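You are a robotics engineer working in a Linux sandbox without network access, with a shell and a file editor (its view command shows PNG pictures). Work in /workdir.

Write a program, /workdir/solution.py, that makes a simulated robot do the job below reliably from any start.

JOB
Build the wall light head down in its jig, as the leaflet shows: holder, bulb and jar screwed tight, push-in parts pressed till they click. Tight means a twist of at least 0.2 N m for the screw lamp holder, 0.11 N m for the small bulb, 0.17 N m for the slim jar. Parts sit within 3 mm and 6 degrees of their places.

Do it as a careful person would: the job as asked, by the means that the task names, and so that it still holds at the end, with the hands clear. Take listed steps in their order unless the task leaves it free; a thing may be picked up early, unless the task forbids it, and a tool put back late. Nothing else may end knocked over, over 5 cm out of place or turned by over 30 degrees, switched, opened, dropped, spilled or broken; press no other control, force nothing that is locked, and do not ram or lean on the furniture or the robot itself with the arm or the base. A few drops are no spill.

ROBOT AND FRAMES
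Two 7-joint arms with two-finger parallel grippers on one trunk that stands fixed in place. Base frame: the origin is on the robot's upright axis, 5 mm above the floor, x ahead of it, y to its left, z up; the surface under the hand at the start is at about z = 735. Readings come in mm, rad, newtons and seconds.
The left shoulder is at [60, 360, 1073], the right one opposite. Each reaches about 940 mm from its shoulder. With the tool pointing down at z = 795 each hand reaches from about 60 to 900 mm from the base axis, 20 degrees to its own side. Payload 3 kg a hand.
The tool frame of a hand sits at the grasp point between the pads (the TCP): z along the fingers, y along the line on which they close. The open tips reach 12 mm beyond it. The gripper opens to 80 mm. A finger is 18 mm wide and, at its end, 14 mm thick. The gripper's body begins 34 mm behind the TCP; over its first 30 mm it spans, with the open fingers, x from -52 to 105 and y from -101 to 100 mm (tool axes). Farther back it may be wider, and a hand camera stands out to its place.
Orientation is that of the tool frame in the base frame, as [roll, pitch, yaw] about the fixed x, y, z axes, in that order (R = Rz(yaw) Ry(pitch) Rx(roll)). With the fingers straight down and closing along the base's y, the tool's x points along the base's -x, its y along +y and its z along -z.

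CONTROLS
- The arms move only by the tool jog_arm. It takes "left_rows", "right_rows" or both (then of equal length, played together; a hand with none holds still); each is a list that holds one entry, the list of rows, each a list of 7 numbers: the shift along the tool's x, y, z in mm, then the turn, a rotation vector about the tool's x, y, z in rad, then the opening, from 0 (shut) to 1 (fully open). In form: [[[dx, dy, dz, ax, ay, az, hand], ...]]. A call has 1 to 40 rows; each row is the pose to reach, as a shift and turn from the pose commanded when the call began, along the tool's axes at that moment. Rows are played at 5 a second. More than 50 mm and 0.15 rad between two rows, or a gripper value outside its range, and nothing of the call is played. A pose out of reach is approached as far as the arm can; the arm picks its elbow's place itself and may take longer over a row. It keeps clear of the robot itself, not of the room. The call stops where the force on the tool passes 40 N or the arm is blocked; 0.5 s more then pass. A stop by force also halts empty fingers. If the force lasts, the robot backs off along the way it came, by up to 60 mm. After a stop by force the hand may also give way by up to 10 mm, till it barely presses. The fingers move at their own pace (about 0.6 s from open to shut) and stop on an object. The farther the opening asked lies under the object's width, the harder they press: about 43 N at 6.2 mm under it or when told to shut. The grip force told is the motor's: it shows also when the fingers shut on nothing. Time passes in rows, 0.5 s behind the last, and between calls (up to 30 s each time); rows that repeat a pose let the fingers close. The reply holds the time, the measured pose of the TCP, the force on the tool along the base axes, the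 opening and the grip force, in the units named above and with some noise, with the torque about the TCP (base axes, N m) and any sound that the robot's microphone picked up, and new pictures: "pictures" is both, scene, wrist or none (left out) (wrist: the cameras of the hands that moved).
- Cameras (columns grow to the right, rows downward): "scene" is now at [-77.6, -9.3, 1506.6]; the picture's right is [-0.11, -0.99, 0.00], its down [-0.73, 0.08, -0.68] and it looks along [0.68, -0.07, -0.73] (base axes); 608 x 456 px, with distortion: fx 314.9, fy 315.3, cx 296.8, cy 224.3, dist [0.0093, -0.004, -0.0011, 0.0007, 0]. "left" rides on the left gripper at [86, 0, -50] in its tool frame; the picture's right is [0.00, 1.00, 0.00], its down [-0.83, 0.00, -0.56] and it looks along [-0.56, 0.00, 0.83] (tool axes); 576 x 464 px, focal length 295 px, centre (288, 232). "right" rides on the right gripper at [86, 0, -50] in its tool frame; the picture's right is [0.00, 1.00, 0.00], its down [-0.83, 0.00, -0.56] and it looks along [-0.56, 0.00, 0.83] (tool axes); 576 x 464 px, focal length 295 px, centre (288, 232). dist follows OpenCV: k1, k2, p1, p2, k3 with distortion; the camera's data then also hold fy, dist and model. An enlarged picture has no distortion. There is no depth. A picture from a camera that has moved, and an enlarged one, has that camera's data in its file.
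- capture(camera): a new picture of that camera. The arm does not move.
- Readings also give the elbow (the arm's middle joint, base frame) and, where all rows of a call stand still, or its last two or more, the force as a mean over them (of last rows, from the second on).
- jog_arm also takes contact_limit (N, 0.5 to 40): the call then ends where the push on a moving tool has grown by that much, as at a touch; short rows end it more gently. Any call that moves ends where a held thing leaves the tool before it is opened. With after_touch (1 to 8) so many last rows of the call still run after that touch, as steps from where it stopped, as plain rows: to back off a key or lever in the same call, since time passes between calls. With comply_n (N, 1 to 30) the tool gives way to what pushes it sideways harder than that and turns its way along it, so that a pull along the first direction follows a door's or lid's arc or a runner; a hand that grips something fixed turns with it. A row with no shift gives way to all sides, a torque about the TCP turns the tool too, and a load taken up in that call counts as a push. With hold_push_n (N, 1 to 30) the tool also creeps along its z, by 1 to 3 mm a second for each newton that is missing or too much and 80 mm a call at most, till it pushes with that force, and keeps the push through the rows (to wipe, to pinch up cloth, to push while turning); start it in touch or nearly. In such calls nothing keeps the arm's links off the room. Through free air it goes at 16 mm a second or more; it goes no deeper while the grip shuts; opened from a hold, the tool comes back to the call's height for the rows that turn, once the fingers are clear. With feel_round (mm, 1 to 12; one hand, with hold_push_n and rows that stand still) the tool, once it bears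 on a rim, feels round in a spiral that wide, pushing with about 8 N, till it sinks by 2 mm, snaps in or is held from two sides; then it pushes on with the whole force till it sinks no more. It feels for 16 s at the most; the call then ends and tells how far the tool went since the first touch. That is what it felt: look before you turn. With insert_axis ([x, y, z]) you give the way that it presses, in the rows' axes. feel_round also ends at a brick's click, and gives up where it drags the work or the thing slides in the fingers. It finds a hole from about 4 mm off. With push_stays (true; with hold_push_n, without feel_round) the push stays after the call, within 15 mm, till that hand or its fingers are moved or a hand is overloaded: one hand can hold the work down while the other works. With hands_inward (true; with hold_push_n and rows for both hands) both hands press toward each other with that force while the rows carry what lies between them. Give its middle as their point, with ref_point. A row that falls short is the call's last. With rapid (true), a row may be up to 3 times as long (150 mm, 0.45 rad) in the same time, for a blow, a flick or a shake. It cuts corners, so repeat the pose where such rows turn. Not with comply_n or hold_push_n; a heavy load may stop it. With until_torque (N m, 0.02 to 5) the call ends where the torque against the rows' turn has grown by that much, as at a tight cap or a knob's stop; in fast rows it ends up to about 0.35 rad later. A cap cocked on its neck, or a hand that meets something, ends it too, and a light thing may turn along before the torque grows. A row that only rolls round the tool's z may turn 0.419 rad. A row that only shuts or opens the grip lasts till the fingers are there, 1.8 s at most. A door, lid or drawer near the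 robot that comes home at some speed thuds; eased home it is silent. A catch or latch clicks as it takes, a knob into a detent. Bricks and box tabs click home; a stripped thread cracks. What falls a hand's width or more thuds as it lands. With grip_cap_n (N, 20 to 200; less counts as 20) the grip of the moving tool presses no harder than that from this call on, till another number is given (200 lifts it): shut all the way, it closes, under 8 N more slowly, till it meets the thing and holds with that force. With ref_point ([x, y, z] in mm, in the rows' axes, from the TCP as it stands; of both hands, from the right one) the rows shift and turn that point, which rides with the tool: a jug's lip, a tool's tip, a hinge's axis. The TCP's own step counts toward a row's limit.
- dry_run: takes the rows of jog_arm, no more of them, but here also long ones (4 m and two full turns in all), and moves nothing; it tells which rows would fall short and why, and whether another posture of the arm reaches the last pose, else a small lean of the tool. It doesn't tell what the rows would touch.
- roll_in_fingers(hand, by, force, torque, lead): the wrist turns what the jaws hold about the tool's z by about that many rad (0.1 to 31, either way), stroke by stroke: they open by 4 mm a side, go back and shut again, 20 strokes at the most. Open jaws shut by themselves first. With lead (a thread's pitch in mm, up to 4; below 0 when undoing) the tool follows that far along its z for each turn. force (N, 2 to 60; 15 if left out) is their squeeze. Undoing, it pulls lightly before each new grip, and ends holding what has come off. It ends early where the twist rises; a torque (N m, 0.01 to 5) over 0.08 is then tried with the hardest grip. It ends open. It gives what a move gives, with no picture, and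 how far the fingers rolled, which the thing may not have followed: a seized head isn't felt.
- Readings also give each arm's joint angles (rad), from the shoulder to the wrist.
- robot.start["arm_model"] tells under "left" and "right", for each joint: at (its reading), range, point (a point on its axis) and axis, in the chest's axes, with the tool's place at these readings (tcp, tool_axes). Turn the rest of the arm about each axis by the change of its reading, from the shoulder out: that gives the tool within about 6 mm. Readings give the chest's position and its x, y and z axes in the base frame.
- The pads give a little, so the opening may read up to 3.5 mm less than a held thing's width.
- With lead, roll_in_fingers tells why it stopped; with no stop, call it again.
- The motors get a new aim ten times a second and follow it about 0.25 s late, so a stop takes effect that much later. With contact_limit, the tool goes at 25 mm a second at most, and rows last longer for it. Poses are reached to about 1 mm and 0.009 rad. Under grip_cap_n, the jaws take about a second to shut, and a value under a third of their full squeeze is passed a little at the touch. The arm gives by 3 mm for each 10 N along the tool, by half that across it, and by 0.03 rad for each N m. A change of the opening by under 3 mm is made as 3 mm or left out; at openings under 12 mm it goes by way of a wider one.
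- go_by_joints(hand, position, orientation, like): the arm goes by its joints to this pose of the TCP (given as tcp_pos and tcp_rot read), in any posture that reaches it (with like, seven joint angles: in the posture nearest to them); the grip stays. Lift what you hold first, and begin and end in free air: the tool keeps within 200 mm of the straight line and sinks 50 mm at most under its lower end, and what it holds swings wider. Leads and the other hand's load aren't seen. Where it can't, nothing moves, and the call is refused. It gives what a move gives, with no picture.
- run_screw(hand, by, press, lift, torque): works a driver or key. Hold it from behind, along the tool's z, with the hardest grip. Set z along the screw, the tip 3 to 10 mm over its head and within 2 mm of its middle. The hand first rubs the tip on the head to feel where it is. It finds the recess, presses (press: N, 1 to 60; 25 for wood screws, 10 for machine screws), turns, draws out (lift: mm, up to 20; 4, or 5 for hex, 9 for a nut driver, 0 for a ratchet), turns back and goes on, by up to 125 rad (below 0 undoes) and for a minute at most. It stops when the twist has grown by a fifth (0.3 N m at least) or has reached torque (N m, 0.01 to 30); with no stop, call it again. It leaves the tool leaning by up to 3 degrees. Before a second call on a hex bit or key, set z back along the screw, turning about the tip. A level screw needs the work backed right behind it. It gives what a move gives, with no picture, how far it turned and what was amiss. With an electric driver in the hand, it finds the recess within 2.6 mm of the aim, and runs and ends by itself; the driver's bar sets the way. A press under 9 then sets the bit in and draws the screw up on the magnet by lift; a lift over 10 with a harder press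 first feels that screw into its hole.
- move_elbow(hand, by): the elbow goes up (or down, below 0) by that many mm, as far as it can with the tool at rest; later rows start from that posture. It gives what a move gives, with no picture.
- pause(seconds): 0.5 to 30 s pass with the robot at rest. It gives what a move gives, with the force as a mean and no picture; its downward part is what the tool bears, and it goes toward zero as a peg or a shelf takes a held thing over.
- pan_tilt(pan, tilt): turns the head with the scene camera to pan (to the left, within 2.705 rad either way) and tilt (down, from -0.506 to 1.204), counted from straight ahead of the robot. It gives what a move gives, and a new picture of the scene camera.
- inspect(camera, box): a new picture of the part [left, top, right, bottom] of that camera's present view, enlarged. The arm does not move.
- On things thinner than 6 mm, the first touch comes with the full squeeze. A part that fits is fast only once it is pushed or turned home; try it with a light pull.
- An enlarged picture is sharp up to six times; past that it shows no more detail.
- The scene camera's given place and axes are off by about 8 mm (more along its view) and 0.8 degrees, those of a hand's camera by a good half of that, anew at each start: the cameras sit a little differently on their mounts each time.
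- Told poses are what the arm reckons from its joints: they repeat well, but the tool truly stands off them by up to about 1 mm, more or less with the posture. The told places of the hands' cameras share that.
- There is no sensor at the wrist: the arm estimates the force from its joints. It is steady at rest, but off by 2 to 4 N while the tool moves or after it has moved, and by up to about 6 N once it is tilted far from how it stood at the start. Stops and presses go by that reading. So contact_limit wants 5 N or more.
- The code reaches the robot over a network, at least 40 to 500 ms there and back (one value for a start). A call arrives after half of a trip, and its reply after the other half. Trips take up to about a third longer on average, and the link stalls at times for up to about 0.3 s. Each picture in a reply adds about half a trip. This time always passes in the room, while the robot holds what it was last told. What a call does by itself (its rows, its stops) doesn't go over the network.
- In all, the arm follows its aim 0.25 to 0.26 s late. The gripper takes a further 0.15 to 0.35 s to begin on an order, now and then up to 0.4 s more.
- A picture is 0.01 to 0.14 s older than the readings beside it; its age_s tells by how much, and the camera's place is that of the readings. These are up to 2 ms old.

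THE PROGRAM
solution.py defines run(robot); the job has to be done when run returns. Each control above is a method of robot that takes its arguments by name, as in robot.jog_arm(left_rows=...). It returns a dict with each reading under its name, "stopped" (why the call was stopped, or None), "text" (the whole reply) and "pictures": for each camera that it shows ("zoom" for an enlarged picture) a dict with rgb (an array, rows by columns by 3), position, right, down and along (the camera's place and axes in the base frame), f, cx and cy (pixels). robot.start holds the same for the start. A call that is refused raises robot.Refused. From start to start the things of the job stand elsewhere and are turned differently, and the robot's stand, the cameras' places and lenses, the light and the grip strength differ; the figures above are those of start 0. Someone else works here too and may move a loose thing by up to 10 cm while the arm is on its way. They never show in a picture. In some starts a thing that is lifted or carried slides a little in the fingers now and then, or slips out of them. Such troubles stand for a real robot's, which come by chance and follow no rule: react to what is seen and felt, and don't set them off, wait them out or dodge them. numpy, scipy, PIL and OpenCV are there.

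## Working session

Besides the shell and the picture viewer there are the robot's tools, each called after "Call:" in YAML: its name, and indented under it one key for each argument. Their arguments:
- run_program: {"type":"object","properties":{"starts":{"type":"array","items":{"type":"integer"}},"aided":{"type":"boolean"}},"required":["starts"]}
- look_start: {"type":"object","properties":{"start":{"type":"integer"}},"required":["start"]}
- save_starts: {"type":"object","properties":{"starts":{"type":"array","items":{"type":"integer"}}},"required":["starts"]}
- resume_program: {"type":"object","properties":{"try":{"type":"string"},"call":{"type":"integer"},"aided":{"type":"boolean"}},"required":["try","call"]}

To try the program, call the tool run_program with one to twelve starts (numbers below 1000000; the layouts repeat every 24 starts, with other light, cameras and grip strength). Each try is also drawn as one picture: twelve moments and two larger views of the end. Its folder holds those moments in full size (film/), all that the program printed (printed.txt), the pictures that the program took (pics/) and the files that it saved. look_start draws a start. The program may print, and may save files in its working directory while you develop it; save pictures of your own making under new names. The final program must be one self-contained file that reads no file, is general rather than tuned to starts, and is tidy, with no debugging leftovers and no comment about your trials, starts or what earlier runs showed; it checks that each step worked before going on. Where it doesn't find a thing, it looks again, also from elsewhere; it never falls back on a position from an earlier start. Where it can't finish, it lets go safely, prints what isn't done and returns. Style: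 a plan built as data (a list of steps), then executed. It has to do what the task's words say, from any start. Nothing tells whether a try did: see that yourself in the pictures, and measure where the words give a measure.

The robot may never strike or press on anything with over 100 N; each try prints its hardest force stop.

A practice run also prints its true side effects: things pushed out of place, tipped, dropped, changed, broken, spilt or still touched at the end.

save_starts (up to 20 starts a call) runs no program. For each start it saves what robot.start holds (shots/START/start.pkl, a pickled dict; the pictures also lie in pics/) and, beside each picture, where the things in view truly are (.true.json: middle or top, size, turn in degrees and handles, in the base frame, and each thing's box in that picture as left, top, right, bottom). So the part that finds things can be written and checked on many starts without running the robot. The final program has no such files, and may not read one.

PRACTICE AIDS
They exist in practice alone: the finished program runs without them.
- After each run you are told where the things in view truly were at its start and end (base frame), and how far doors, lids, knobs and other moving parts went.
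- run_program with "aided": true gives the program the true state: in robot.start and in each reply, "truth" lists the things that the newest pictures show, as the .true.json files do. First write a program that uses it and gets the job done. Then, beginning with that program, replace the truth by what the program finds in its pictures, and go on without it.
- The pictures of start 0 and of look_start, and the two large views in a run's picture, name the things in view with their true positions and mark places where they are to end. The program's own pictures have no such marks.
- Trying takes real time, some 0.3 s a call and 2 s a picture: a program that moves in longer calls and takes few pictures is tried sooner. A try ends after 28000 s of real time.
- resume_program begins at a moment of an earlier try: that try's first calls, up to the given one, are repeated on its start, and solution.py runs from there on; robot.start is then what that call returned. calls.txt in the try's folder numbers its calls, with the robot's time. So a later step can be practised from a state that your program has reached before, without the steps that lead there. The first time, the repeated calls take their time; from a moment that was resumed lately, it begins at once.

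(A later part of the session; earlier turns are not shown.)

```bash
cd /workdir && ./lg 019_start47 3 'watch -> True| res |probe ->|ELBOW|# move_el' | head -22 | cut -c1-170; grep -A30 CRASH runs/019_start47/log.txt | tail -12; grep -E "find disc" runs/019_start47/log.txt | head -4
```

```text
273 ===== step 3 disc t=449 cpu=224
273 carry_out disc
273 advance disc 5
273 locate disc
273 study disc
278 # jog_arm right {} STOP stopped in row 16 (right hand): the force on the tool passed its limit at 40 N (the readings are from after the stop); the commanded pose is n
288 m016 disc 3 share 0.11 moved [ 3.8 0.1 -2.9] 4.4deg truth err [ 274.7 -309.3 -70.7] tilt 22.4/0
288 look_round disc
307 find disc 0.23 <815.6 -400.1 741.7|-11.3 15.4 7.7>
423 find pipe 0.65 <588.5 -356.9 748.0|-0.1 0.0 -84.9>
423 find plate 0.66 <430.4 -489.9 748.2|0.2 0.0 -95.0>
423 find disc 0.21 <831.1 -398.8 738.2|-0.4 -0.6 -178.6>
423 find collar 0.75 <440.5 -314.1 748.2|-0.3 -0.2 -178.1>
423 find cover 0.75 <469.6 -443.0 748.6|1.6 -0.6 81.6>
423 find lid 0.75 <466.2 303.2 747.3|4.2 -1.8 10.5>
423 find sleeve 0.71 <379.7 226.3 748.2|0.1 -0.1 1.5>
423 find bulb 0.63 <432.2 158.0 763.2|18.2 -87.8 -78.3>
423 find holder 0.57 <396.7 311.7 761.6|-72.8 -51.1 -144.8>
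423 find connector 0.69 <364.8 -416.7 755.0|-27.6 84.7 -48.9>
423 find connector 0.46 <289.9 -263.9 746.9|-30.3 65.8 -5.5>
423 find grommet 0.58 <360.2 -258.6 757.6|-32.2 -81.6 68.8>
423 find pin 0.50 <402.4 -564.4 746.4|54.9 -65.6 130.0>
Traceback (most recent call last):
  File "solution.py", line 2132, in run
    try: _run(robot)
         ~~~~^^^^^^^
  File "solution.py", line 1983, in run
    builder.carry_out(steps[0])
    ~~~~~~~~~~~~~~~~~^^^^^^^^^^
  File "solution.py", line 2097, in _co
    if self.bench.named(step.host)[0] not in self.bench.stack: return
       ~~~~~~~~~~~~~~~~~~~~~~~~~~~^^^
IndexError: list index out of range

 128  find disc 0.82 <562.4 104.8 748.2|-0.3 -0.2 166.9>
 128  find disc 0.28 <832.0 -393.0 741.7|12.3 -14.9 5.2>
 307     find disc 0.23 <815.6 -400.1 741.7|-11.3 15.4 7.7>
 423    find disc 0.21 <831.1 -398.8 738.2|-0.4 -0.6 -178.6>
```

```bash
cd /workdir && wc -l src/*.py && cat src/00_head.py src/10_shape.py
```

```text
    98 src/00_head.py
   231 src/10_shape.py
    65 src/20_parts.py
    26 src/25_plan.py
   192 src/30_fit.py
   191 src/35_search.py
    72 src/40_kin.py
   226 src/50_arm.py
   107 src/60_bench.py
   154 src/70_hands.py
   256 src/80_grasp.py
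   376 src/90_build.py
  1994 total
"""Builds the wall light head down in its jig, in the order of the leaflet.

Lengths are in mm, angles in rad, and a pose is a 4 x 4 matrix in the base frame.
"""
import itertools
from collections import namedtuple

import cv2
import numpy as np
from scipy.spatial.transform import Rotation

cv2.setNumThreads(1)

PI = np.pi
DEG = PI / 180
X, Y, Z = np.eye(3)


class Trouble(Exception):
    """A step did not work out as it was tried."""


class Dropped(Trouble):
    """A part is no longer in the hand."""


class Stuck(Trouble):
    """Trying again would not help."""


# ---------------------------------------------------------------- poses

def unit(v):
    v = np.asarray(v, float)
    return v / np.maximum(np.linalg.norm(v, axis=-1, keepdims=True), 1e-12)


def norm(v):
    return float(np.linalg.norm(v))


def pose(position=(0, 0, 0), axes=None):
    out = np.eye(4)
    out[:3, 3] = position
    if axes is not None:
        out[:3, :3] = axes[:3, :3]
    return out


def shift(x=0.0, y=0.0, z=0.0):
    return pose((x, y, z))


def turn(vector):
    return pose(axes=cv2.Rodrigues(np.asarray(vector, float))[0])


def turn_about(point, vector):
    return pose(point) @ turn(vector) @ pose(-np.asarray(point))


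def rotvec(frame):
    return Rotation.from_matrix(frame[..., :3, :3]).as_rotvec()


def swing(a, b):
    """The shortest rotation vector that takes direction a to direction b."""
    axis = np.cross(a, b)
    return unit(axis) * np.arctan2(norm(axis), np.dot(a, b))


def inv(frame):
    return pose(-frame[:3, :3].T @ frame[:3, 3], frame[:3, :3].T)


def apply(frame, points):
    return np.asarray(points, float) @ frame[:3, :3].T + frame[:3, 3]


def gap(a, b):
    """Distance and angle between two poses."""
    return norm(a[:3, 3] - b[:3, 3]), norm(rotvec(inv(a) @ b))


def between(a, b, share):
    axes = a @ turn(share * rotvec(inv(a) @ b))
    return pose(a[:3, 3] + share * (b[:3, 3] - a[:3, 3]), axes)


def heading(frame):
    return np.arctan2(frame[1, 0], frame[0, 0])


def wrap(angle, period=2 * PI):
    return (angle + period / 2) % period - period / 2


DOWN = turn(PI * Y)


# ---------------------------------------------------------------- solid models

WOOD, WHITE, GREY, BLACK, RED, BRASS, ORANGE, STEEL, GLASS = range(9)

Block = namedtuple("Block", "colour x y z")
Lathe = namedtuple("Lathe", "colour profile at", defaults=[(0, 0)])
Mark = namedtuple("Mark", "r z facing at", defaults=[(0, 1), (0, 0)])  # facing is the normal: outward and upward


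def tube(colour, inner, outer, low, high, at=(0, 0)):
    return Lathe(colour, [(inner, low), (outer, low), (outer, high), (inner, high)], at)


def fence(colour, x, y, z, wall):
    """Four walls round the opening x by y."""
    wide = (x[0] - wall, x[1] + wall)
    return [Block(colour, wide, (y[0] - wall, y[0]), z), Block(colour, wide, (y[1], y[1] + wall), z),
            Block(colour, (wide[0], x[0]), y, z), Block(colour, (x[1], wide[1]), y, z)]


def both_sides(colour, x, y, z):
    return [Block(colour, x, y, z), Block(colour, x, (-y[1], -y[0]), z)]


def spread(low, high, step, least=1):
    count = max(least, int(round(abs(high - low) / step)))
    return low + (high - low) * (np.arange(count) + 0.5) / count


def sample(count, most):
    """Up to most indices, scattered evenly over count."""
    return np.arange(count) if count <= most else (np.arange(most) * 0.618034 % 1 * count).astype(int)


def columns(*parts):
    count = max(len(np.atleast_2d(part)) for part in parts)
    return np.hstack([np.broadcast_to(part, (count, np.shape(part)[-1])) for part in parts])


class Shape:
    """A union of blocks and of solids of revolution (profiles of (r, z), counter-clockwise).

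    marks are circles that show on the surface: seams, and the mouths of holes.
    """

    def __init__(self, *solids, marks=(), step=2.0):
        self.step = step
        blocks = [solid for solid in solids if isinstance(solid, Block)]
        self.lathes = [solid for solid in solids if isinstance(solid, Lathe)]
        self.boxes = np.array([block[1:] for block in blocks], float).reshape(-1, 3, 2)
        self.cones = np.array([(*lathe.at, *a, *b, lathe.colour) for lathe in self.lathes
                               for a, b in zip(lathe.profile, np.roll(lathe.profile, -1, axis=0))
                               if a[0] + b[0] > 0], float).reshape(-1, 7)
        self.colours = np.array([block.colour for block in blocks] + list(self.cones[:, 6]), int)
        edges = np.vstack([edge for box in self.boxes for edge in self.box_edges(box)]
                          + [edge for lathe in self.lathes for edge in self.rims(lathe)])
        first, second, both = (self.distance(edges[:, :3] + a * edges[:, 6:9] + b * edges[:, 9:]) > 0
                               for a, b in ((0.05, -0.04), (-0.04, 0.05), (0.05, 0.05)))
        free = np.where(both, first & second, first | second)
        self.edges = np.vstack([edges[free]] + [self.circle(at, r, z, facing, np.negative(facing))
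                                                for r, z, facing, at in marks])
        self.low, self.high = edges[:, :3].min(axis=0), edges[:, :3].max(axis=0)
        self.middle = (self.low + self.high) / 2
        self.radius = np.linalg.norm(edges[:, :3] - self.middle, axis=1).max()
        skin = np.vstack(list(self.faces(1.6 * step)))
        self.skin = skin[self.distance(skin[:, :3] + 0.1 * skin[:, 3:6]) > 0]
        self.points = np.vstack([self.skin[:, :3], self.edges[::2, :3]])
        self.colour = np.bincount(self.skin[:, 6].astype(int)).argmax()
        self.round, self.known_looks = not blocks, {}

    def box_edges(self, box):
        for k, i, j in itertools.product(range(3), (0, 1), (0, 1)):
            along, first, second = np.roll(np.eye(3), -k, axis=0)
            corner = first * box[(k + 1) % 3, i] + second * box[(k + 2) % 3, j]
            points = corner + np.outer(spread(*box[k], self.step), along)
            yield columns(points, along, first * (2 * i - 1), second * (2 * j - 1))

    def circle(self, at, r, z, first, second, step=None):
        angles = spread(0, 2 * PI, (step or self.step) / r, 8)
        out = np.outer(np.cos(angles), X) + np.outer(np.sin(angles), Y)
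        return columns(r * out + (*at, z), np.cross(Z, out),
                       first[0] * out + first[1] * Z, second[0] * out + second[1] * Z)

    def rims(self, lathe):
        profile = np.array(lathe.profile, float)
        normals = unit(np.roll(profile, -1, axis=0) - profile)[:, ::-1] * (1, -1)
        for (r, z), before, after in zip(profile, np.roll(normals, 1, axis=0), normals):
            if r > 0 and before[0] * after[1] > before[1] * after[0]:
                yield self.circle(lathe.at, r, z, before, after)

    def faces(self, step):
        """Points of the surface, with normal and colour."""
        for (box, colour), k, i in itertools.product(zip(self.boxes, self.colours), range(3), (0, 1)):
            ticks = [[box[k, i]] if n == k else spread(*box[n], step) for n in range(3)]
            yield columns(list(itertools.product(*ticks)), np.eye(3)[k] * (2 * i - 1), [colour])
        for x, y, r0, z0, r1, z1, colour in self.cones:
            normal = unit((z1 - z0, r0 - r1))
            for share in spread(0, 1, step / np.hypot(r1 - r0, z1 - z0)):
                ring = self.circle((x, y), r0 + share * (r1 - r0), z0 + share * (z1 - z0), normal, normal, step)
                yield columns(ring[:, :3], ring[:, 6:9], [colour])

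    def outline(self, eye):
        """Points where the surface turns away from the eye, with tangent and outward direction."""
        sight = eye - self.edges[:, :3]
        edges = self.edges[(sight * self.edges[:, 6:9]).sum(axis=1) * (sight * self.edges[:, 9:]).sum(axis=1) < 0]
        found = [np.hstack([edges[:, :6], edges[:, 6:9] + 0.99 * edges[:, 9:]])]
        for x, y, r0, z0, r1, z1, _ in self.cones[self.cones[:, 5] > self.cones[:, 3] + 1.2]:
            cos = (r0 + (eye[2] - z0) * (r1 - r0) / (z1 - z0)) / max(np.hypot(eye[0] - x, eye[1] - y), 1e-6)
            if abs(cos) < 1:
                shares = spread(0, 1, self.step / np.hypot(r1 - r0, z1 - z0))
                for angle in np.arctan2(eye[1] - y, eye[0] - x) + np.arccos(cos) * np.array([1, -1]):
                    out = np.array([np.cos(angle), np.sin(angle), 0])
                    run = (r1 - r0) * out + (z1 - z0) * Z
                    side = np.empty((len(shares), 9))
                    side[:, :3] = r0 * out + (x, y, z0) + np.outer(shares, run)
                    side[:, 3:6], side[:, 6:] = run / norm(run), out
                    found.append(side)
        found = np.vstack(found)
        return found[:, :3], found[:, 3:6], unit(found[:, 6:])

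    def showing(self, eye, points, outward):
        """Which outline points the shape itself does not hide, and which have one colour on both sides."""
        depth, colour = self.hit(eye, np.vstack([points + 0.15 * outward, points - 0.3 * outward]) - eye)
        beside, (behind, own) = depth[:len(points)], colour.reshape(2, -1)
        return beside > 0.997, np.isfinite(beside) & (behind == own)

    def looks(self, eye):
        """A sample of what shows from about that side: outline points, their tangents, skin points, their colours."""
        key = tuple(np.round(6 * unit(eye - self.middle)))
        if key not in self.known_looks:
            eye = self.middle + 400 * unit(np.add(key, 0.01))
            points, tangents, outward = self.outline(eye)
            skin = self.skin[(unit(eye - self.skin[:, :3]) * self.skin[:, 3:6]).sum(axis=1) > 0.3]
            rim, face = sample(len(points), 200), sample(len(skin), 100)
            shown, faint = self.showing(eye, points[rim], outward[rim])
            rim = rim[shown & ~faint]
            face = face[self.hit(eye, skin[face, :3] - eye)[0] > 0.998]
            rim, face = rim[sample(len(rim), 56)], face[sample(len(face), 32)]
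            self.known_looks[key] = points[rim], tangents[rim], skin[face, :3], skin[face, 6].astype(int)
        return self.known_looks[key]

    def hit(self, eye, rays):
        """Where each ray first meets the shape, in lengths of the ray, and the colour there."""
        depths = []
        with np.errstate(divide="ignore", invalid="ignore"):
            if len(self.boxes):
                near, far = -np.inf, np.inf
                for k in range(3):
                    a, b = (np.outer(1 / rays[:, k], self.boxes[:, k, i] - eye[k]) for i in (0, 1))
                    near, far = np.maximum(near, np.minimum(a, b)), np.minimum(far, np.maximum(a, b))
                depths.append(np.where((near < far) & (near > 0), near, np.inf))
            if len(self.cones):
                x, y, r0, z0, r1, z1, _ = self.cones.T
                rise = np.where(z1 == z0, 0.01, z1 - z0)
                slope = (r1 - r0) / rise
                ox, oy, r = eye[0] - x, eye[1] - y, r0 + slope * (eye[2] - z0)
                dx, dy, dz = rays.T[:, :, None]
                a = dx * dx + dy * dy - (slope * dz) ** 2
                b = ox * dx + oy * dy - r * slope * dz
                root = np.sqrt(b * b - a * (ox * ox + oy * oy - r * r))
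                both = np.stack([-b - root, root - b]) / a
                share = (eye[2] - z0 + both * dz) / rise
                depths.append(np.where((share >= 0) & (share <= 1) & (both > 0), both, np.inf).min(axis=0))
        depths = np.hstack(depths)
        return depths.min(axis=1), self.colours[depths.argmin(axis=1)]

    def distance(self, points):
        """Distance of points from the surface, negative inside."""
        least = np.full(len(points), np.inf)
        for box in self.boxes:
            over = np.maximum(box[:, 0] - points, points - box[:, 1])
            outside = np.maximum(over, 0)
            least = np.minimum(least, np.sqrt(np.einsum("ij,ij->i", outside, outside))
                               + np.minimum(over.max(axis=1), 0))
        for lathe in self.lathes:
            start = np.array(lathe.profile, float)
            dr, dz = (np.roll(start, -1, axis=0) - start).T
            r = np.hypot(points[:, 0] - lathe.at[0], points[:, 1] - lathe.at[1])[:, None] - start[:, 0]
            z = points[:, 2:] - start[:, 1]
            share = np.clip((r * dr + z * dz) / (dr * dr + dz * dz), 0, 1)
            away = np.hypot(r - share * dr, z - share * dz)[:, 2 * start[:, 0] + dr > 0].min(axis=1)
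            crossings = ((z >= 0) != (z >= dz)) & ((z * dr - r * dz) * dz > 0)
            least = np.minimum(least, np.where(crossings.sum(axis=1) % 2, -away, away))
        return least


class Thing:
    """A shape with a place."""

    def __init__(self, name, shape, place):
        self.name, self.shape, self.place = name, shape, place

    @property
    def middle(self):
        return apply(self.place, self.shape.middle)

    def at(self, place):
        return Thing(self.name, self.shape, place)

    def distance(self, points, far):
        """The least distance of points from the thing, or far if it is more than that."""
        points = apply(inv(self.place), points)
        near = ((points > self.shape.low - far) & (points < self.shape.high + far)).all(axis=1)
        return min(far, self.shape.distance(points[near]).min()) if near.any() else far


def room_between(things, others, far):
    """The least distance between two sets of things, or far if it is more than that."""
    balls = [np.array([(*thing.middle, thing.shape.radius) for thing in group]).reshape(-1, 4) for group in (things, others)]
    apart = np.linalg.norm(balls[0][:, None, :3] - balls[1][:, :3], axis=2) - balls[0][:, 3:] - balls[1][:, 3]
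    for i, j in np.argwhere(apart < far):
        for a, b in ((things[i], others[j]), (others[j], things[i])) if far > -3 else ():
            far = min(far, a.distance(apply(b.place, b.shape.points), max(far, 0)))
    return far


def in_sight(eye, points, things):
    """Which points no thing hides from the eye."""
    rays = points - eye
    length = np.linalg.norm(rays, axis=1)
    free = np.ones(len(points), bool)
    for thing in things:
        middle = thing.middle - eye
        along = np.clip(rays @ middle / length, 0, length)
        near = free & (middle @ middle - 2 * along * (rays @ middle) / length + along ** 2 < thing.shape.radius ** 2)
        if near.any() and thing.shape.colour != GLASS:
            depth = thing.shape.hit(apply(inv(thing.place), eye), rays[near] @ thing.place[:3, :3])[0]
            free[near] = (1 - depth) * length[near] < 1.2
    return free
```

```bash
cd /workdir && cat src/20_parts.py src/25_plan.py
```

```text
# ---------------------------------------------------------------- the kit, each part as it stands in the jig

POST = [(0, 18), (4, 18), (4, 96), (2, 98), (0, 98)]
BOARD = 9.0
SHAPES = {
    "jig": Shape(Block(STEEL, (-80, 100), (-70, 70), (2.3, 10)), Block(WOOD, (-78, 98), (-68, 68), (10, 18)),
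                 tube(WHITE, 42.3, 44.4, 18, 58), *fence(WOOD, (-7.4, 7.4), (-7.4, 7.4), (18, 36), 8.8),
                 Lathe(WOOD, POST, (66.8, 39.8)), Lathe(WOOD, POST, (66.8, -39.8)), step=4),
    "leaflet": Shape(Block(WHITE, (0, 3), (-210, 210), (0, 297)), step=12),
    "left board": Shape(Block(WOOD, (-75, 195), (-237, 73), (-BOARD, 0)), tube(WHITE, 42.3, 44.4, 0, 40),
                        tube(WOOD, 7.5, 15, 0, 16, (140, -195)), step=4),
    "right board": Shape(Block(WOOD, (-234, 36), (-135, 175), (-BOARD, 0)),
                         *fence(WOOD, (0, 12.7), (-51, 51), (0, 20), 8),
                         *fence(WOOD, (-206.6, -191.4), (-112.4, -91.2), (0, 10), 8),
                         *fence(WOOD, (-151.6, -136.4), (-112.4, -91.2), (0, 10), 8),
                         tube(WOOD, 6.1, 13, 0, 11.3, (-84, -100)), tube(WOOD, 3.5, 11, 0, 16, (-24, -100)), step=4),
    "hood": Shape(Lathe(BLACK, [(0, 24), (8, 24), (62, 50), (62, 52), (0, 52)]),
                  Lathe(STEEL, [(0, 52), (4.9, 52), (4.9, 148.5), (3.7, 150), (0, 150)]),
                  Block(BLACK, (-7, 7), (-7, 7), (1.6, 27)), Block(BLACK, (-5.5, 5.5), (-5.5, 5.5), (0, 1.6)), step=2.5),
    "disc": Shape(Lathe(WHITE, [(5.6, 0), (40.5, 0), (41.9, 1.5), (41.9, 4.6), (40.5, 6), (13, 6), (13, 20),
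                                (6.8, 20), (5.6, 19)]), marks=[Mark(5.6, 19)]),
    "spacer": Shape(Lathe(GREY, [(6.8, 0), (9.95, 0), (9.95, 44), (6.8, 44), (5.6, 43), (5.6, 1)]),
                    marks=[Mark(5.6, 43)], step=1.5),
    "lid": Shape(Lathe(BRASS, [(6.2, 0.2), (25.9, 0.2), (25.9, 15), (24, 15), (23, 14), (23, 3), (6.2, 3)])),
    "holder": Shape(Lathe(WHITE, [(6.7, 0.1), (13.5, 0.1), (13.5, 36.9), (8.8, 36.9), (7.3, 35.5), (7.3, 18),
                                  (5.3, 18), (5.3, 1.5)]), step=1.5,
                    marks=[Mark(7.3, 35.5), Mark(8.8, 36.9), Mark(5.3, 1.5, (0, -1)), Mark(13.5, 13.85, (1, 0))]),
    "sleeve": Shape(Lathe(RED, [(15.3, 0.1), (18, 0.1), (18, 21.9), (15.3, 21.9), (14.2, 21), (14.2, 1)])),
    "pipe": Shape(tube(BLACK, 42.9, 44.9, 0, 110), *fence(BLACK, (49.4, 89.3), (-32.3, 32.3), (0, 40), 2.7),
                  Block(BLACK, (43, 47), (-35, 35), (0, 40)), Block(BLACK, (49.4, 89.3), (-32.3, 32.3), (0, 22)),
                  *both_sides(BLACK, (89, 92), (35, 41), (0, 37)), *both_sides(BLACK, (28, 43), (32, 35), (0, 40)),
                  *both_sides(BLACK, (37, 43), (22, 32), (0, 40)),
                  Block(WHITE, (49.4, 61.2), (-32.3, 32.3), (22, 32)), Block(WHITE, (75.8, 89.3), (-32.3, 32.3), (22, 32)),
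                  Block(WHITE, (61.2, 75.8), (-4.7, 4.7), (22, 32)),
                  *both_sides(WHITE, (61.2, 75.8), (25.3, 32.3), (22, 32)), step=3),
    "connector": Shape(Block(WHITE, (-7, 7), (-10, 10), (2, 31)), Block(WHITE, (-5.8, 5.8), (-8.8, 8.8), (0, 2)),
                       *both_sides(ORANGE, (-5, 5), (1.2, 8), (31, 34)), step=1.2),
    "cover": Shape(Block(BLACK, (-22, 22), (-35, 35), (6, 28.1)), *both_sides(BLACK, (-18, 18), (30, 32), (0, 6)),
                   Lathe(BLACK, [(6.1, 28.1), (9.4, 28.1), (9.4, 40), (7.1, 40), (6.1, 39.2)], (0, -14)),
                   marks=[Mark(3.4, 28.1, at=(11, 19))]),
    "grommet": Shape(Lathe(GREY, [(0, 0), (4.6, 0), (5.8, 1.2), (5.8, 9), (9, 9), (9, 19), (5, 26), (0, 26)]), step=1),
    "plate": Shape(Block(BLACK, (9, 12), (-50, 50), (0, 100)), Block(BLACK, (-12, 9), (9, 29), (63, 68)),
                   *both_sides(BLACK, (1.8, 9), (42, 46), (0, 40)), *both_sides(BLACK, (1.8, 4.9), (36.5, 42), (0, 40)),
                   marks=[Mark(3.8, 68, at=(-3, 19))], step=3),
    "pin": Shape(Lathe(WHITE, [(0, 0), (1.8, 0), (3, 1.2), (3, 15), (7, 15), (7, 27), (6, 28), (0, 28)]), step=1),
    "bulb": Shape(Lathe(STEEL, [(0, 0), (3, 0), (6.7, 5), (6.7, 20), (0, 20)]),
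                  Lathe(WHITE, [(0, 20), (8.3, 20), (15.6, 36), (15.6, 48), (14.8, 52.5), (11.5, 57.5), (6.2, 61), (0, 62)]),
                  step=1.5),
    "jar": Shape(Lathe(GLASS, [(0, 0), (21.3, 0), (21.3, 15), (26, 22), (26, 93), (24, 95), (0, 95)])),
    "collar": Shape(Lathe(BLACK, [(39, 0), (41, 0), (42.4, 2), (42.4, 7), (47, 7), (47, 10.3), (30, 10.3), (30, 24.6), (27.2, 24.6),
                                  (27.2, 7.5), (39, 7.5)])),
}
LEAFLET_STAND = Shape(Block(WHITE, (-8, 150), (-220, 220), (-12, 302)), step=12)

# How things may lie about, in the order in which they are looked for.
UPRIGHT, FLAT, UPSIDE_DOWN = pose(), turn(PI / 2 * X), turn(PI * X)
ATTITUDES = {
    "jig": [UPRIGHT], "leaflet": [turn(0.51 * Y)], "hood": [UPRIGHT], "pipe": [UPRIGHT], "left board": [UPRIGHT],
    "right board": [UPRIGHT], "plate": [UPRIGHT], "disc": [UPRIGHT], "collar": [UPRIGHT], "cover": [UPRIGHT],
    "lid": [UPRIGHT], "sleeve": [UPRIGHT, FLAT], "bulb": [UPRIGHT, turn(78 * DEG * X)], "holder": [UPRIGHT, FLAT],
    "spacer": [UPRIGHT, FLAT], "connector": [UPRIGHT, FLAT, turn(PI / 2 * Y)],
    "grommet": [UPRIGHT, FLAT], "pin": [UPRIGHT, FLAT, UPSIDE_DOWN], "jar": [UPRIGHT, FLAT],
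}


# ---------------------------------------------------------------- the plan

# The part goes to the point at of its host. It is lined up at each of the offsets via on the way there, engages at
# the height entry, may be let go to slide the last fall by itself, and is pushed or screwed home over the last bite.
Step = namedtuple("Step", "part host at via entry fall bite torque lead", defaults=[0, 0, 0, 0])
PLAN = [
    Step("hood", "jig", (0, 0, 18.3), [(0, 0, 47)], 17.7),
    Step("disc", "hood", (0, 0, 52), [(0, 0, 107)], 98, fall=50),
    Step("spacer", "hood", (0, 0, 72), [(0, 0, 86)], 78, fall=6),
    Step("disc", "hood", (0, 0, 116), [(0, 0, 43)], 34, fall=3),
    Step("lid", "hood", (0, 0, 136), [(0, 0, 22)], 14, fall=3),
    Step("holder", "hood", (0, 0, 139), [(0, 0, 20)], 11, bite=10, torque=0.2, lead=1.5),
    Step("sleeve", "holder", (0, 0, 0), [(0, 0, 45)], 37, fall=3),
    Step("pipe", "hood", (0, 0, 52), [(0, 0, 130), (0, 0, 80)], 70, fall=10),
    Step("connector", "pipe", (68.5, 15, 22), [(0, 0, 22)], 10, fall=6, bite=4),
    Step("connector", "pipe", (68.5, -15, 22), [(0, 0, 22)], 10, fall=10, bite=4),
    Step("cover", "pipe", (69.4, 0, 34), [(0, 0, 27)], 6, fall=3, bite=4),
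    Step("grommet", "cover", (0, -14, 31), [(0, 0, 17)], 9, bite=6),
    Step("plate", "pipe", (83.3, 0, 0), [(3, 0, 68), (3, 0, 45)], 37, fall=3),
    Step("pin", "plate", (-3, 19, 53), [(0, 0, 23)], 15, fall=9, bite=8),
    Step("bulb", "holder", (0, 0, 18), [(0, 0, 27)], 19, bite=12, torque=0.11, lead=2.8),
    Step("jar", "lid", (0, 0, 3), [(0, 0, 88), (0, 0, 32)], 12, bite=10, torque=0.17, lead=3),
    Step("collar", "pipe", (0, 0, 103), [(0, 0, 86)], 72, fall=28, bite=6),
]
```

```bash
cd /workdir && cat src/30_fit.py src/35_search.py
```

```text
# ---------------------------------------------------------------- fitting models to pictures

PALENESS = np.array([-0.72, 0, 1])  # of red, green and blue; nil for wood, in light and in shade


class Offset:
    """A small correction of a camera's pose."""

    def __init__(self):
        self.place = np.eye(4)


class View:
    """One picture, with the camera's pose and the hands where they stood when it was taken."""

    def __init__(self, picture, mount, slack, hands):
        self.rgb = np.ascontiguousarray(picture["rgb"], dtype=np.uint8)
        axes = np.array([picture["right"], picture["down"], picture["along"]]).T
        self.told = pose(picture["position"], Rotation.from_matrix(axes).as_matrix())
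        self.f, self.centre = picture["f"], np.array([picture["cx"], picture["cy"]]) - 0.5
        self.size = np.array(self.rgb.shape[1::-1])
        self.mount, self.slack, self.hands = mount, slack, hands
        self.blurred = {}

    @property
    def camera(self):
        return self.told @ self.mount.place @ self.slack.place

    def pixels(self, local):
        return self.f * local[..., :2] / np.maximum(local[..., 2:], 1) + self.centre

    def project(self, points):
        return self.pixels(apply(inv(self.camera), points))

    def inside(self, pixels, margin=3):
        return ((pixels > margin) & (pixels < self.size - 1 - margin)).all(axis=-1)

    def remoteness(self, point):
        """The distance of a point from the camera, and more if it is hidden or not well in the picture."""
        aside = np.abs(2 * self.project(point) / self.size - 1).max()
        return norm(point - self.camera[:3, 3]) + 200 * min(aside, 2) ** 8 + 300 * (not self.sees(point[None], [])[0])

    def on_level(self, pixels, height):
        """Where the rays through pixels meet a level plane."""
        flat = (np.asarray(pixels, float) - self.centre) / self.f
        camera = self.camera
        rays = flat @ camera[:3, :2].T + camera[:3, 2]
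        return camera[:3, 3] + rays * (height - camera[2, 3]) / np.minimum(rays[..., 2:], -0.05)

    def smooth(self, scale):
        if scale not in self.blurred:
            self.blurred[scale] = cv2.GaussianBlur(self.rgb, (0, 0), 0.7 * scale)
        return self.blurred[scale]

    def sees(self, points, things):
        """Which points no thing and no hand hides."""
        return in_sight(self.camera[:3, 3], points, [*things, *self.hands])

    def contour(self, thing, others, most):
        """Visible outline points of a thing in its own frame, their normals in the picture, and which are faint."""
        local = inv(self.camera) @ thing.place
        points, tangents, outward = thing.shape.outline(inv(local)[:3, 3])
        pixels = self.pixels(apply(local, points))
        run = self.pixels(apply(local, points + tangents)) - pixels
        long = np.linalg.norm(run, axis=1) * apply(local, points)[:, 2] / self.f > 0.25
        keep = np.flatnonzero(self.inside(pixels) & long)
        keep = keep[sample(len(keep), 2 * most)]
        shown, faint = thing.shape.showing(inv(local)[:3, 3], points[keep], outward[keep])
        shown[shown] = self.sees(apply(thing.place, points + 0.15 * outward)[keep[shown]], others)
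        return points[keep[shown]], unit(run[keep[shown], ::-1] * (1, -1)), faint[shown]

    def edges(self, pixels, normals, reach, glass):
        """For each outline pixel, how far along its normal the picture's edge lies, and how clear it is."""
        scale = 4 if reach >= 20 else 2 if reach >= 9 or glass else 1
        channels = np.column_stack([np.eye(3), PALENESS * (4 if glass else 1.5)]).astype(np.float32)
        steps = np.arange(-int(reach / scale) - 4, int(reach / scale) + 5) * scale
        line = pixels[:, None] + steps[:, None] * normals[:, None]
        aside = 2 * scale * (normals[:, ::-1] * (1, -1))[:, None]
        left, middle, right = (cv2.remap(self.smooth(scale), (line + k * aside).astype(np.float32), None,
                                         cv2.INTER_LINEAR, borderMode=cv2.BORDER_REPLICATE) @ channels
                               for k in (-1, 0, 1))
        profile = (left + middle + right) / 3
        slope = np.linalg.norm(profile[:, 2:] - profile[:, :-2], axis=2)
        askew = np.linalg.norm(right - left, axis=2)[:, 2:-2] / 2
        before, here, after = slope[:, :-2], slope[:, 1:-1], slope[:, 2:]
        contrast = np.maximum(here - askew - np.percentile(slope, 20, axis=1, keepdims=True), 0)
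        contrast /= 40 + profile[:, 2:-2, :3].mean(axis=2)
        clear = contrast ** 2 / (contrast ** 2 + 0.05 ** 2) * (here >= before) * (here > after)
        merit = clear * contrast ** 0.3 * np.exp(-(steps[2:-2] / reach) ** 2)
        best = np.arange(len(pixels)), merit.argmax(axis=1)
        bend = np.minimum(before[best] + after[best] - 2 * here[best], -1e-3)
        return steps[2:-2][best[1]] + scale * np.clip((before[best] - after[best]) / (2 * bend), -1, 1), clear[best]


Match = namedtuple("Match", "view thing points normals faint found clear grain")


def match(view, thing, others, reach, most=120):
    """Pairs the outline of a thing with the edges of a picture up to reach mm away."""
    points, normals, faint = view.contour(thing, [other for other in others if other is not thing], most)
    if len(points) < 6:
        return None
    local = apply(inv(view.camera) @ thing.place, points)
    grain = np.median(local[:, 2]) / view.f
    pixels = view.pixels(local)
    offsets, clear = view.edges(pixels, normals, float(np.clip(reach / grain, 2.5, 60)), thing.shape.colour == GLASS)
    return Match(view, thing, points, normals, faint, (pixels * normals).sum(axis=1) + offsets, clear, grain)


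def misses(pair):
    local = apply(inv(pair.view.camera) @ pair.thing.place, pair.points)
    return (pair.view.pixels(local) * pair.normals).sum(axis=1) - pair.found, local


def share_found(pairs):
    hits, lacks = 0.0, 8.0
    for pair in pairs:
        found = pair.clear / (1 + (misses(pair)[0] / max(1.0, 0.3 / pair.grain)) ** 4)
        hits, lacks = hits + found.sum(), lacks + (1 - found) @ np.where(pair.faint, 0.3, 1)
    return hits / (hits + lacks)


def orange_found(views, thing):
    """How red the pictures are where a thing is orange, which tells its two ends apart."""
    points = apply(thing.place, thing.shape.skin[thing.shape.skin[:, 6] == ORANGE, :3])
    if not views or not len(points):
        return 0.0
    red, _, blue = np.vstack([cv2.remap(view.rgb, view.project(points)[None].astype(np.float32), None, cv2.INTER_LINEAR)[0]
                              for view in views]).T + 10.0
    return np.mean((red - blue) / (red + blue))


def leeway(place, angle, height=None, lean=None):
    """How far a pose may be off: along x and y, about z, along z, and about x and y."""
    height, lean = place if height is None else height, angle if lean is None else lean
    return np.array([place, place, height, lean, lean, angle], float)


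SLACK = leeway(0.25, 0.0008)


def members(item):
    return item if isinstance(item, tuple) else (item,)


def sensitivities(pair, local, items):
    """How the misses of a match change with a shift and a turn of each item."""
    push = np.column_stack([pair.normals, -(pair.normals * local[:, :2]).sum(axis=1) / local[:, 2]])
    push *= pair.view.f / local[:, 2:]
    jacobian = np.zeros((len(push), len(items), 6))
    for k, item in enumerate(items):
        if item in (pair.view.mount, pair.view.slack):
            jacobian[:, k] = -np.hstack([push, np.cross(local, push)])
        elif pair.thing in members(item):
            way = push @ pair.view.camera[:3, :3].T
            jacobian[:, k] = np.hstack([way, np.cross(apply(pair.thing.place, pair.points) - members(item)[0].middle, way)])
    return jacobian.reshape(len(push), -1)


def fit(views, things, free, others=(), reaches=(4, 2, 1, 0.5), most=120):
    """Moves things and cameras till the outlines lie on the pictures' edges.

    free maps each camera offset, thing, or tuple of things that move as one, to its leeway.
    Returns the share of each thing's outline that was found.
    """
    stiff = np.concatenate([np.zeros(0), *free.values()]) ** -2.0
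    moved = np.zeros(len(stiff))
    others = list(dict.fromkeys([*things, *others]))
    for reach in reaches:
        pairs = [match(view, thing, others, reach, most) for view in views for thing in things]
        pairs = [pair for pair in pairs if pair]
        for width in (0.6, 0.35, 0.2) if free else ():
            normal, pull = np.diag(stiff), stiff * moved
            for pair in pairs:
                miss, local = misses(pair)
                jacobian = sensitivities(pair, local, free)
                sigma = max(0.6, width * reach / pair.grain)
                weight = pair.clear / (1 + (miss / sigma) ** 2 / 2) ** 2 / (1.5 + 0.5 * sigma) ** 2
                normal += jacobian.T @ (jacobian * weight[:, None])
                pull += jacobian.T @ (weight * miss)
            steps = -np.linalg.solve(normal, pull)
            moved += steps
            for item, step in zip(free, steps.reshape(-1, 6)):
                if isinstance(item, Offset):
                    item.place = item.place @ pose(step[:3], turn(step[3:]))
                    continue
                change = pose(step[:3]) @ turn_about(members(item)[0].middle, step[3:])
                for thing in members(item):
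                    thing.place = change @ thing.place
    return [share_found([pair for pair in pairs if pair.thing is thing]) for thing in things]


# ---------------------------------------------------------------- searching pictures for a shape

BEARINGS = 8


def ramp(value, zero, one):
    return np.clip((value - zero) / (one - zero), 0, 1)


def square(size):
    return np.ones((int(size) | 1,) * 2, np.uint8)


class Clues:
    """How well each spot of an overview suits each colour and each direction of edge."""

    def __init__(self, view):
        self.view = view
        red, green, blue = cv2.split(np.log(cv2.GaussianBlur(view.rgb.astype(np.float32), (0, 0), 1.3) + 8))
        tones = cv2.merge([green, red - green, green - blue])[::2, ::2]
        warm = tones[(tones[..., 1] > 0.04) & (tones[..., 2] > 0.08)]
        light, redness, yellowness = cv2.split(tones - np.median(warm[::7] if len(warm) else tones[0], axis=0))
        self.warmth = redness + yellowness
        plain = ramp(self.warmth, -0.09, -0.19)
        colours = {WHITE: ramp(self.warmth, -0.05, -0.15) * ramp(light, -0.7, -0.2), STEEL: plain,
                   GREY: plain * ramp(light, 0.55, 0.3),
                   BLACK: np.maximum(plain * ramp(light, 0.25, 0), ramp(light, -1, -1.4)),
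                   RED: ramp(redness - yellowness, 0.25, 0.45), BRASS: ramp(yellowness - redness, 0.14, 0.24),
                   ORANGE: ramp(np.minimum(redness, yellowness), 0.08, 0.2)}
        colours[WOOD] = colours[GLASS] = 1 - np.max(list(colours.values()), axis=0)
        self.colours = np.array([255 * colours[key] for key in sorted(colours)], np.uint8)
        slopes = [cv2.Sobel(tone, -1, 1, 0) + 1j * cv2.Sobel(tone, -1, 0, 1)
                  for tone in (1.6 * green, 5 * cv2.GaussianBlur(red - blue, (0, 0), 1.5))]
        squared = sum(slope ** 2 for slope in slopes)
        power = np.abs(squared) + 1e-9
        strength = power ** 2 / (power ** 2 + max(14 * np.median(power[::4, ::4]), 0.02) ** 2)
        self.edges = {0: [np.uint8(255 * strength * ramp(np.real(squared * np.exp(-2j * PI * k / BEARINGS)) / power,
                                                         0.65, 0.88)) for k in range(BEARINGS)]}
        self.table = self.free = self.table_top()

    def table_top(self):
        """The hull of the large patches of wood."""
        wood = cv2.erode(np.uint8(self.colours[WOOD, ::4, ::4] > 200), square(3))
        patches = cv2.findContours(wood, cv2.RETR_EXTERNAL, cv2.CHAIN_APPROX_SIMPLE)[0]
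        large = [patch for patch in patches if cv2.contourArea(patch) > 0.02 * wood.size]
        top = np.zeros_like(wood)
        if large:
            cv2.fillConvexPoly(top, cv2.convexHull(np.vstack(large)), 1)
        return cv2.dilate(top, square(3))[None]

    def near_edges(self, level):
        """For each direction, the strongest edge round each spot, in a picture shrunk by 2 ** level."""
        if level not in self.edges:
            size = 2 ** level
            self.edges[level] = np.array([cv2.blur(cv2.dilate(cv2.blur(edges, (3, 3)), square(1.5 * size)),
                                                   (size + 1, size + 1))[::size, ::size] for edges in self.edges[0]])
        return self.edges[level]

    def uncovered(self, things, height):
        """Where a level plane shows between the things and the hands, in a picture shrunk by 8."""
        grid = np.stack(np.meshgrid(*(np.arange(0, side, 8) for side in self.view.size)), axis=-1)
        return np.uint8(self.view.sees(self.view.on_level(grid.reshape(-1, 2), height), things)).reshape(grid.shape[:2])

    def leave_out(self, things, height):
        self.free = cv2.erode(self.uncovered(things, height), square(3), borderValue=0) & self.table

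    def mark_glass(self, boards, height):
        """Glass shows as a patch less warm than the table or the board behind it."""
        bare = self.uncovered(boards, height)
        shown = self.free[0] > 0
        board, table = (np.median([0, *self.warmth[::4, ::4][shown & (bare == kind)]]) for kind in (0, 1))
        usual = cv2.resize(np.where(bare, table, board), self.warmth.shape[::-1])
        self.colours[GLASS] = 255 * ramp(cv2.blur(self.warmth, (3, 3)) - usual, -0.015, -0.05)

    def read(self, maps, layers, pixels):
        scale = round(self.view.size[0] / maps.shape[2])
        column = np.clip((pixels[..., 0] / scale + 0.5).astype(int), 0, maps.shape[2] - 1)
        row = np.clip((pixels[..., 1] / scale + 0.5).astype(int), 0, maps.shape[1] - 1)
        return maps[layers, row, column]

    def loose(self, colour, pixels):
        """How far pixels on the table show a colour that no known thing accounts for."""
        return self.read(self.colours, colour, pixels) / 255 * self.read(self.free, 0, pixels)

    def tally(self, shape, place, shifts, tolerance):
        """For each shift of a shape: outline found, outline in sight, colour found, colour in sight."""
        view = self.view
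        local = inv(view.camera) @ place
        outline, tangents, skin, colours = shape.looks(inv(local)[:3, 3])
        shifts = (shifts @ view.camera[:3, :3]).astype(np.float32)[:, None]
        run = view.pixels(apply(local, outline + tangents)) - view.pixels(apply(local, outline))
        bearings = np.round(np.arctan2(run[:, 0], -run[:, 1]) / PI * BEARINGS).astype(int) % BEARINGS
        level = int(np.clip(np.round(np.log2(1.3 * tolerance * view.f / max(local[2, 3], 50))), 1, 5))
        sums = []
        for points, maps, layers in ((outline, self.near_edges(level), bearings), (skin, self.colours, colours)):
            pixels = view.pixels(apply(local, points).astype(np.float32) + shifts)
            free = self.read(self.free, 0, pixels)
            sums += [(self.read(maps, layers, pixels) * free).mean(axis=1) / 255, free.mean(axis=1)]
        return np.array(sums)

    def overlap(self, thing, others):
        """The area where a thing's colours show within its silhouette, and that of both taken together."""
        view, shape = self.view, thing.shape
        local = inv(view.camera) @ thing.place
        grain = max(apply(local, shape.middle)[2], 50) / view.f
        corners = view.pixels(apply(local, shape.points[::5]))
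        low, high = np.clip([corners.min(axis=0) - 10 / grain, corners.max(axis=0) + 10 / grain], 0, view.size)
        step = max(2, shape.radius / grain / 30)
        grid = np.stack(np.meshgrid(*(np.arange(a, b + 1, step) for a, b in zip(low, high))), axis=-1)
        eye, rays = inv(local)[:3, 3], columns((grid.reshape(-1, 2) - view.centre) / view.f, [1]) @ local[:3, :3]
        depth, colour = shape.hit(eye, rays)
        inside = np.isfinite(depth)
        halo = cv2.dilate(np.uint8(inside).reshape(grid.shape[:2]), square(20 / grain / step)).ravel() > inside
        inside &= self.read(self.table, 0, grid).ravel() > 0
        inside[inside] = view.sees(apply(thing.place, eye + rays[inside] * depth[inside, None]), others)
        within, around = grid.reshape(-1, 2)[inside], grid.reshape(-1, 2)[halo & (shape.colour != WOOD)]
        shown = self.read(self.colours, colour[inside], within) / 255
        areas = np.array([shown.sum(), len(shown) + 0.5 * self.loose(shape.colour, around).sum()])
        return areas * (step * grain) ** 2 + (0, 0.08 * shape.radius ** 2)


def resting(shape, attitude):
    """The pose of a shape that lies on the origin in the given attitude."""
    middle = apply(attitude, shape.middle)
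    return pose((-middle[0], -middle[1], -apply(attitude, shape.points)[:, 2].min()), attitude)


def nearest(clues, point, count):
    return sorted(clues, key=lambda clue: clue.view.remoteness(point))[:count]


def sunk(thing, others):
    """How deep a thing would reach into the others."""
    points = apply(thing.place, thing.shape.points[sample(len(thing.shape.points), 400)])
    return -min([other.distance(points, 0) for other in others], default=0)


def stride(shape):
    return max(3.0, shape.radius / 11)


def candidates(clues, shape, attitudes, grounds, cell, others):
    """The poses in which a shape suits the pictures best, on square cells of ground; no two are alike."""
    step = stride(shape)
    ticks = spread(-cell / 2, cell / 2, step)
    shifts = np.array(list(itertools.product(ticks, ticks, [0])))
    around = grounds[:, None, :3, 3] + shifts * (1 + shape.radius / cell) + min(shape.high - shape.low) / 2 * Z
    shown = sum(clue.loose(shape.colour, clue.view.project(around)) for clue in clues)
    seen = sum(clue.read(clue.free, 0, clue.view.project(around)) for clue in clues)
    places = []
    for attitude in attitudes:
        yaws = [0] if shape.round and abs(attitude[2, 2]) > 0.99 else spread(0, 2 * PI, 1.6 * step / shape.radius)
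        places += [turn(yaw * Z) @ resting(shape, attitude) for yaw in yaws]
    found = []
    for ground in grounds[(shown > 0.5 * seen + 0.2).sum(axis=1) > 2]:
        near = nearest(clues, ground[:3, 3], 3)
        for place in ground @ np.array(places):
            outline, outline_seen, colour, colour_seen = sum(clue.tally(shape, place, shifts, 0.7 * step)
                                                             for clue in near)
            merit = outline / (outline_seen + 0.3) * (0.3 + colour / (colour_seen + 0.3))
            found.append((merit.max(), pose(shifts[merit.argmax()]) @ place))
    best, middle = [], pose(shape.middle)
    for _, place in sorted(found, key=lambda entry: -entry[0])[:400]:
        if (len(best) < 10 and all(np.greater(gap(place @ middle, other @ middle), (3 * step, 0.5)).any() for other in best)
                and (shape.colour != GLASS or sunk(Thing("guess", shape, shift(z=3) @ place), others) < 2.5)):
            best.append(place)
    return best


def likeliest(clues, shape, guesses, others, play):
    """The merit, from 0 to 1, and the pose of the best of the guesses once they are fitted; play is their leeway."""

    def judged(place, reach):
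        thing = Thing("guess", shape, place)
        near = nearest(clues, thing.middle, 5)
        share, = fit([clue.view for clue in near[:4]], [thing], {thing: play}, others,
                     np.geomspace(reach, 1.3, 5), most=70)
        common, whole = sum(clue.overlap(thing, others) for clue in near)
        return share ** 0.6 * (common / whole) ** 1.5 * ramp(sunk(thing, others), 7, 2.5), thing.place

    tried = [judged(place, 1.3 * stride(shape)) for place in guesses]
    chance = np.random.default_rng(0)
    centre = shape.skin[:, :3].mean(axis=0)
    for pivot in (None, None, None, centre, shape.middle, None, None, None) if tried else ():
        place = max(tried, key=lambda entry: entry[0])[1]
        nudge = chance.normal(size=6) * np.minimum(play, leeway(1.5, 2.5 / shape.radius))
        change = turn_about(apply(place, centre), nudge[3:]) if pivot is None else turn_about(apply(place, pivot), PI * Z)
        tried.append(judged(pose(nudge[:3]) @ change @ place, 3 + 0.4 * stride(shape)))
    return max(tried, key=lambda entry: entry[0], default=(0.0, None))
```

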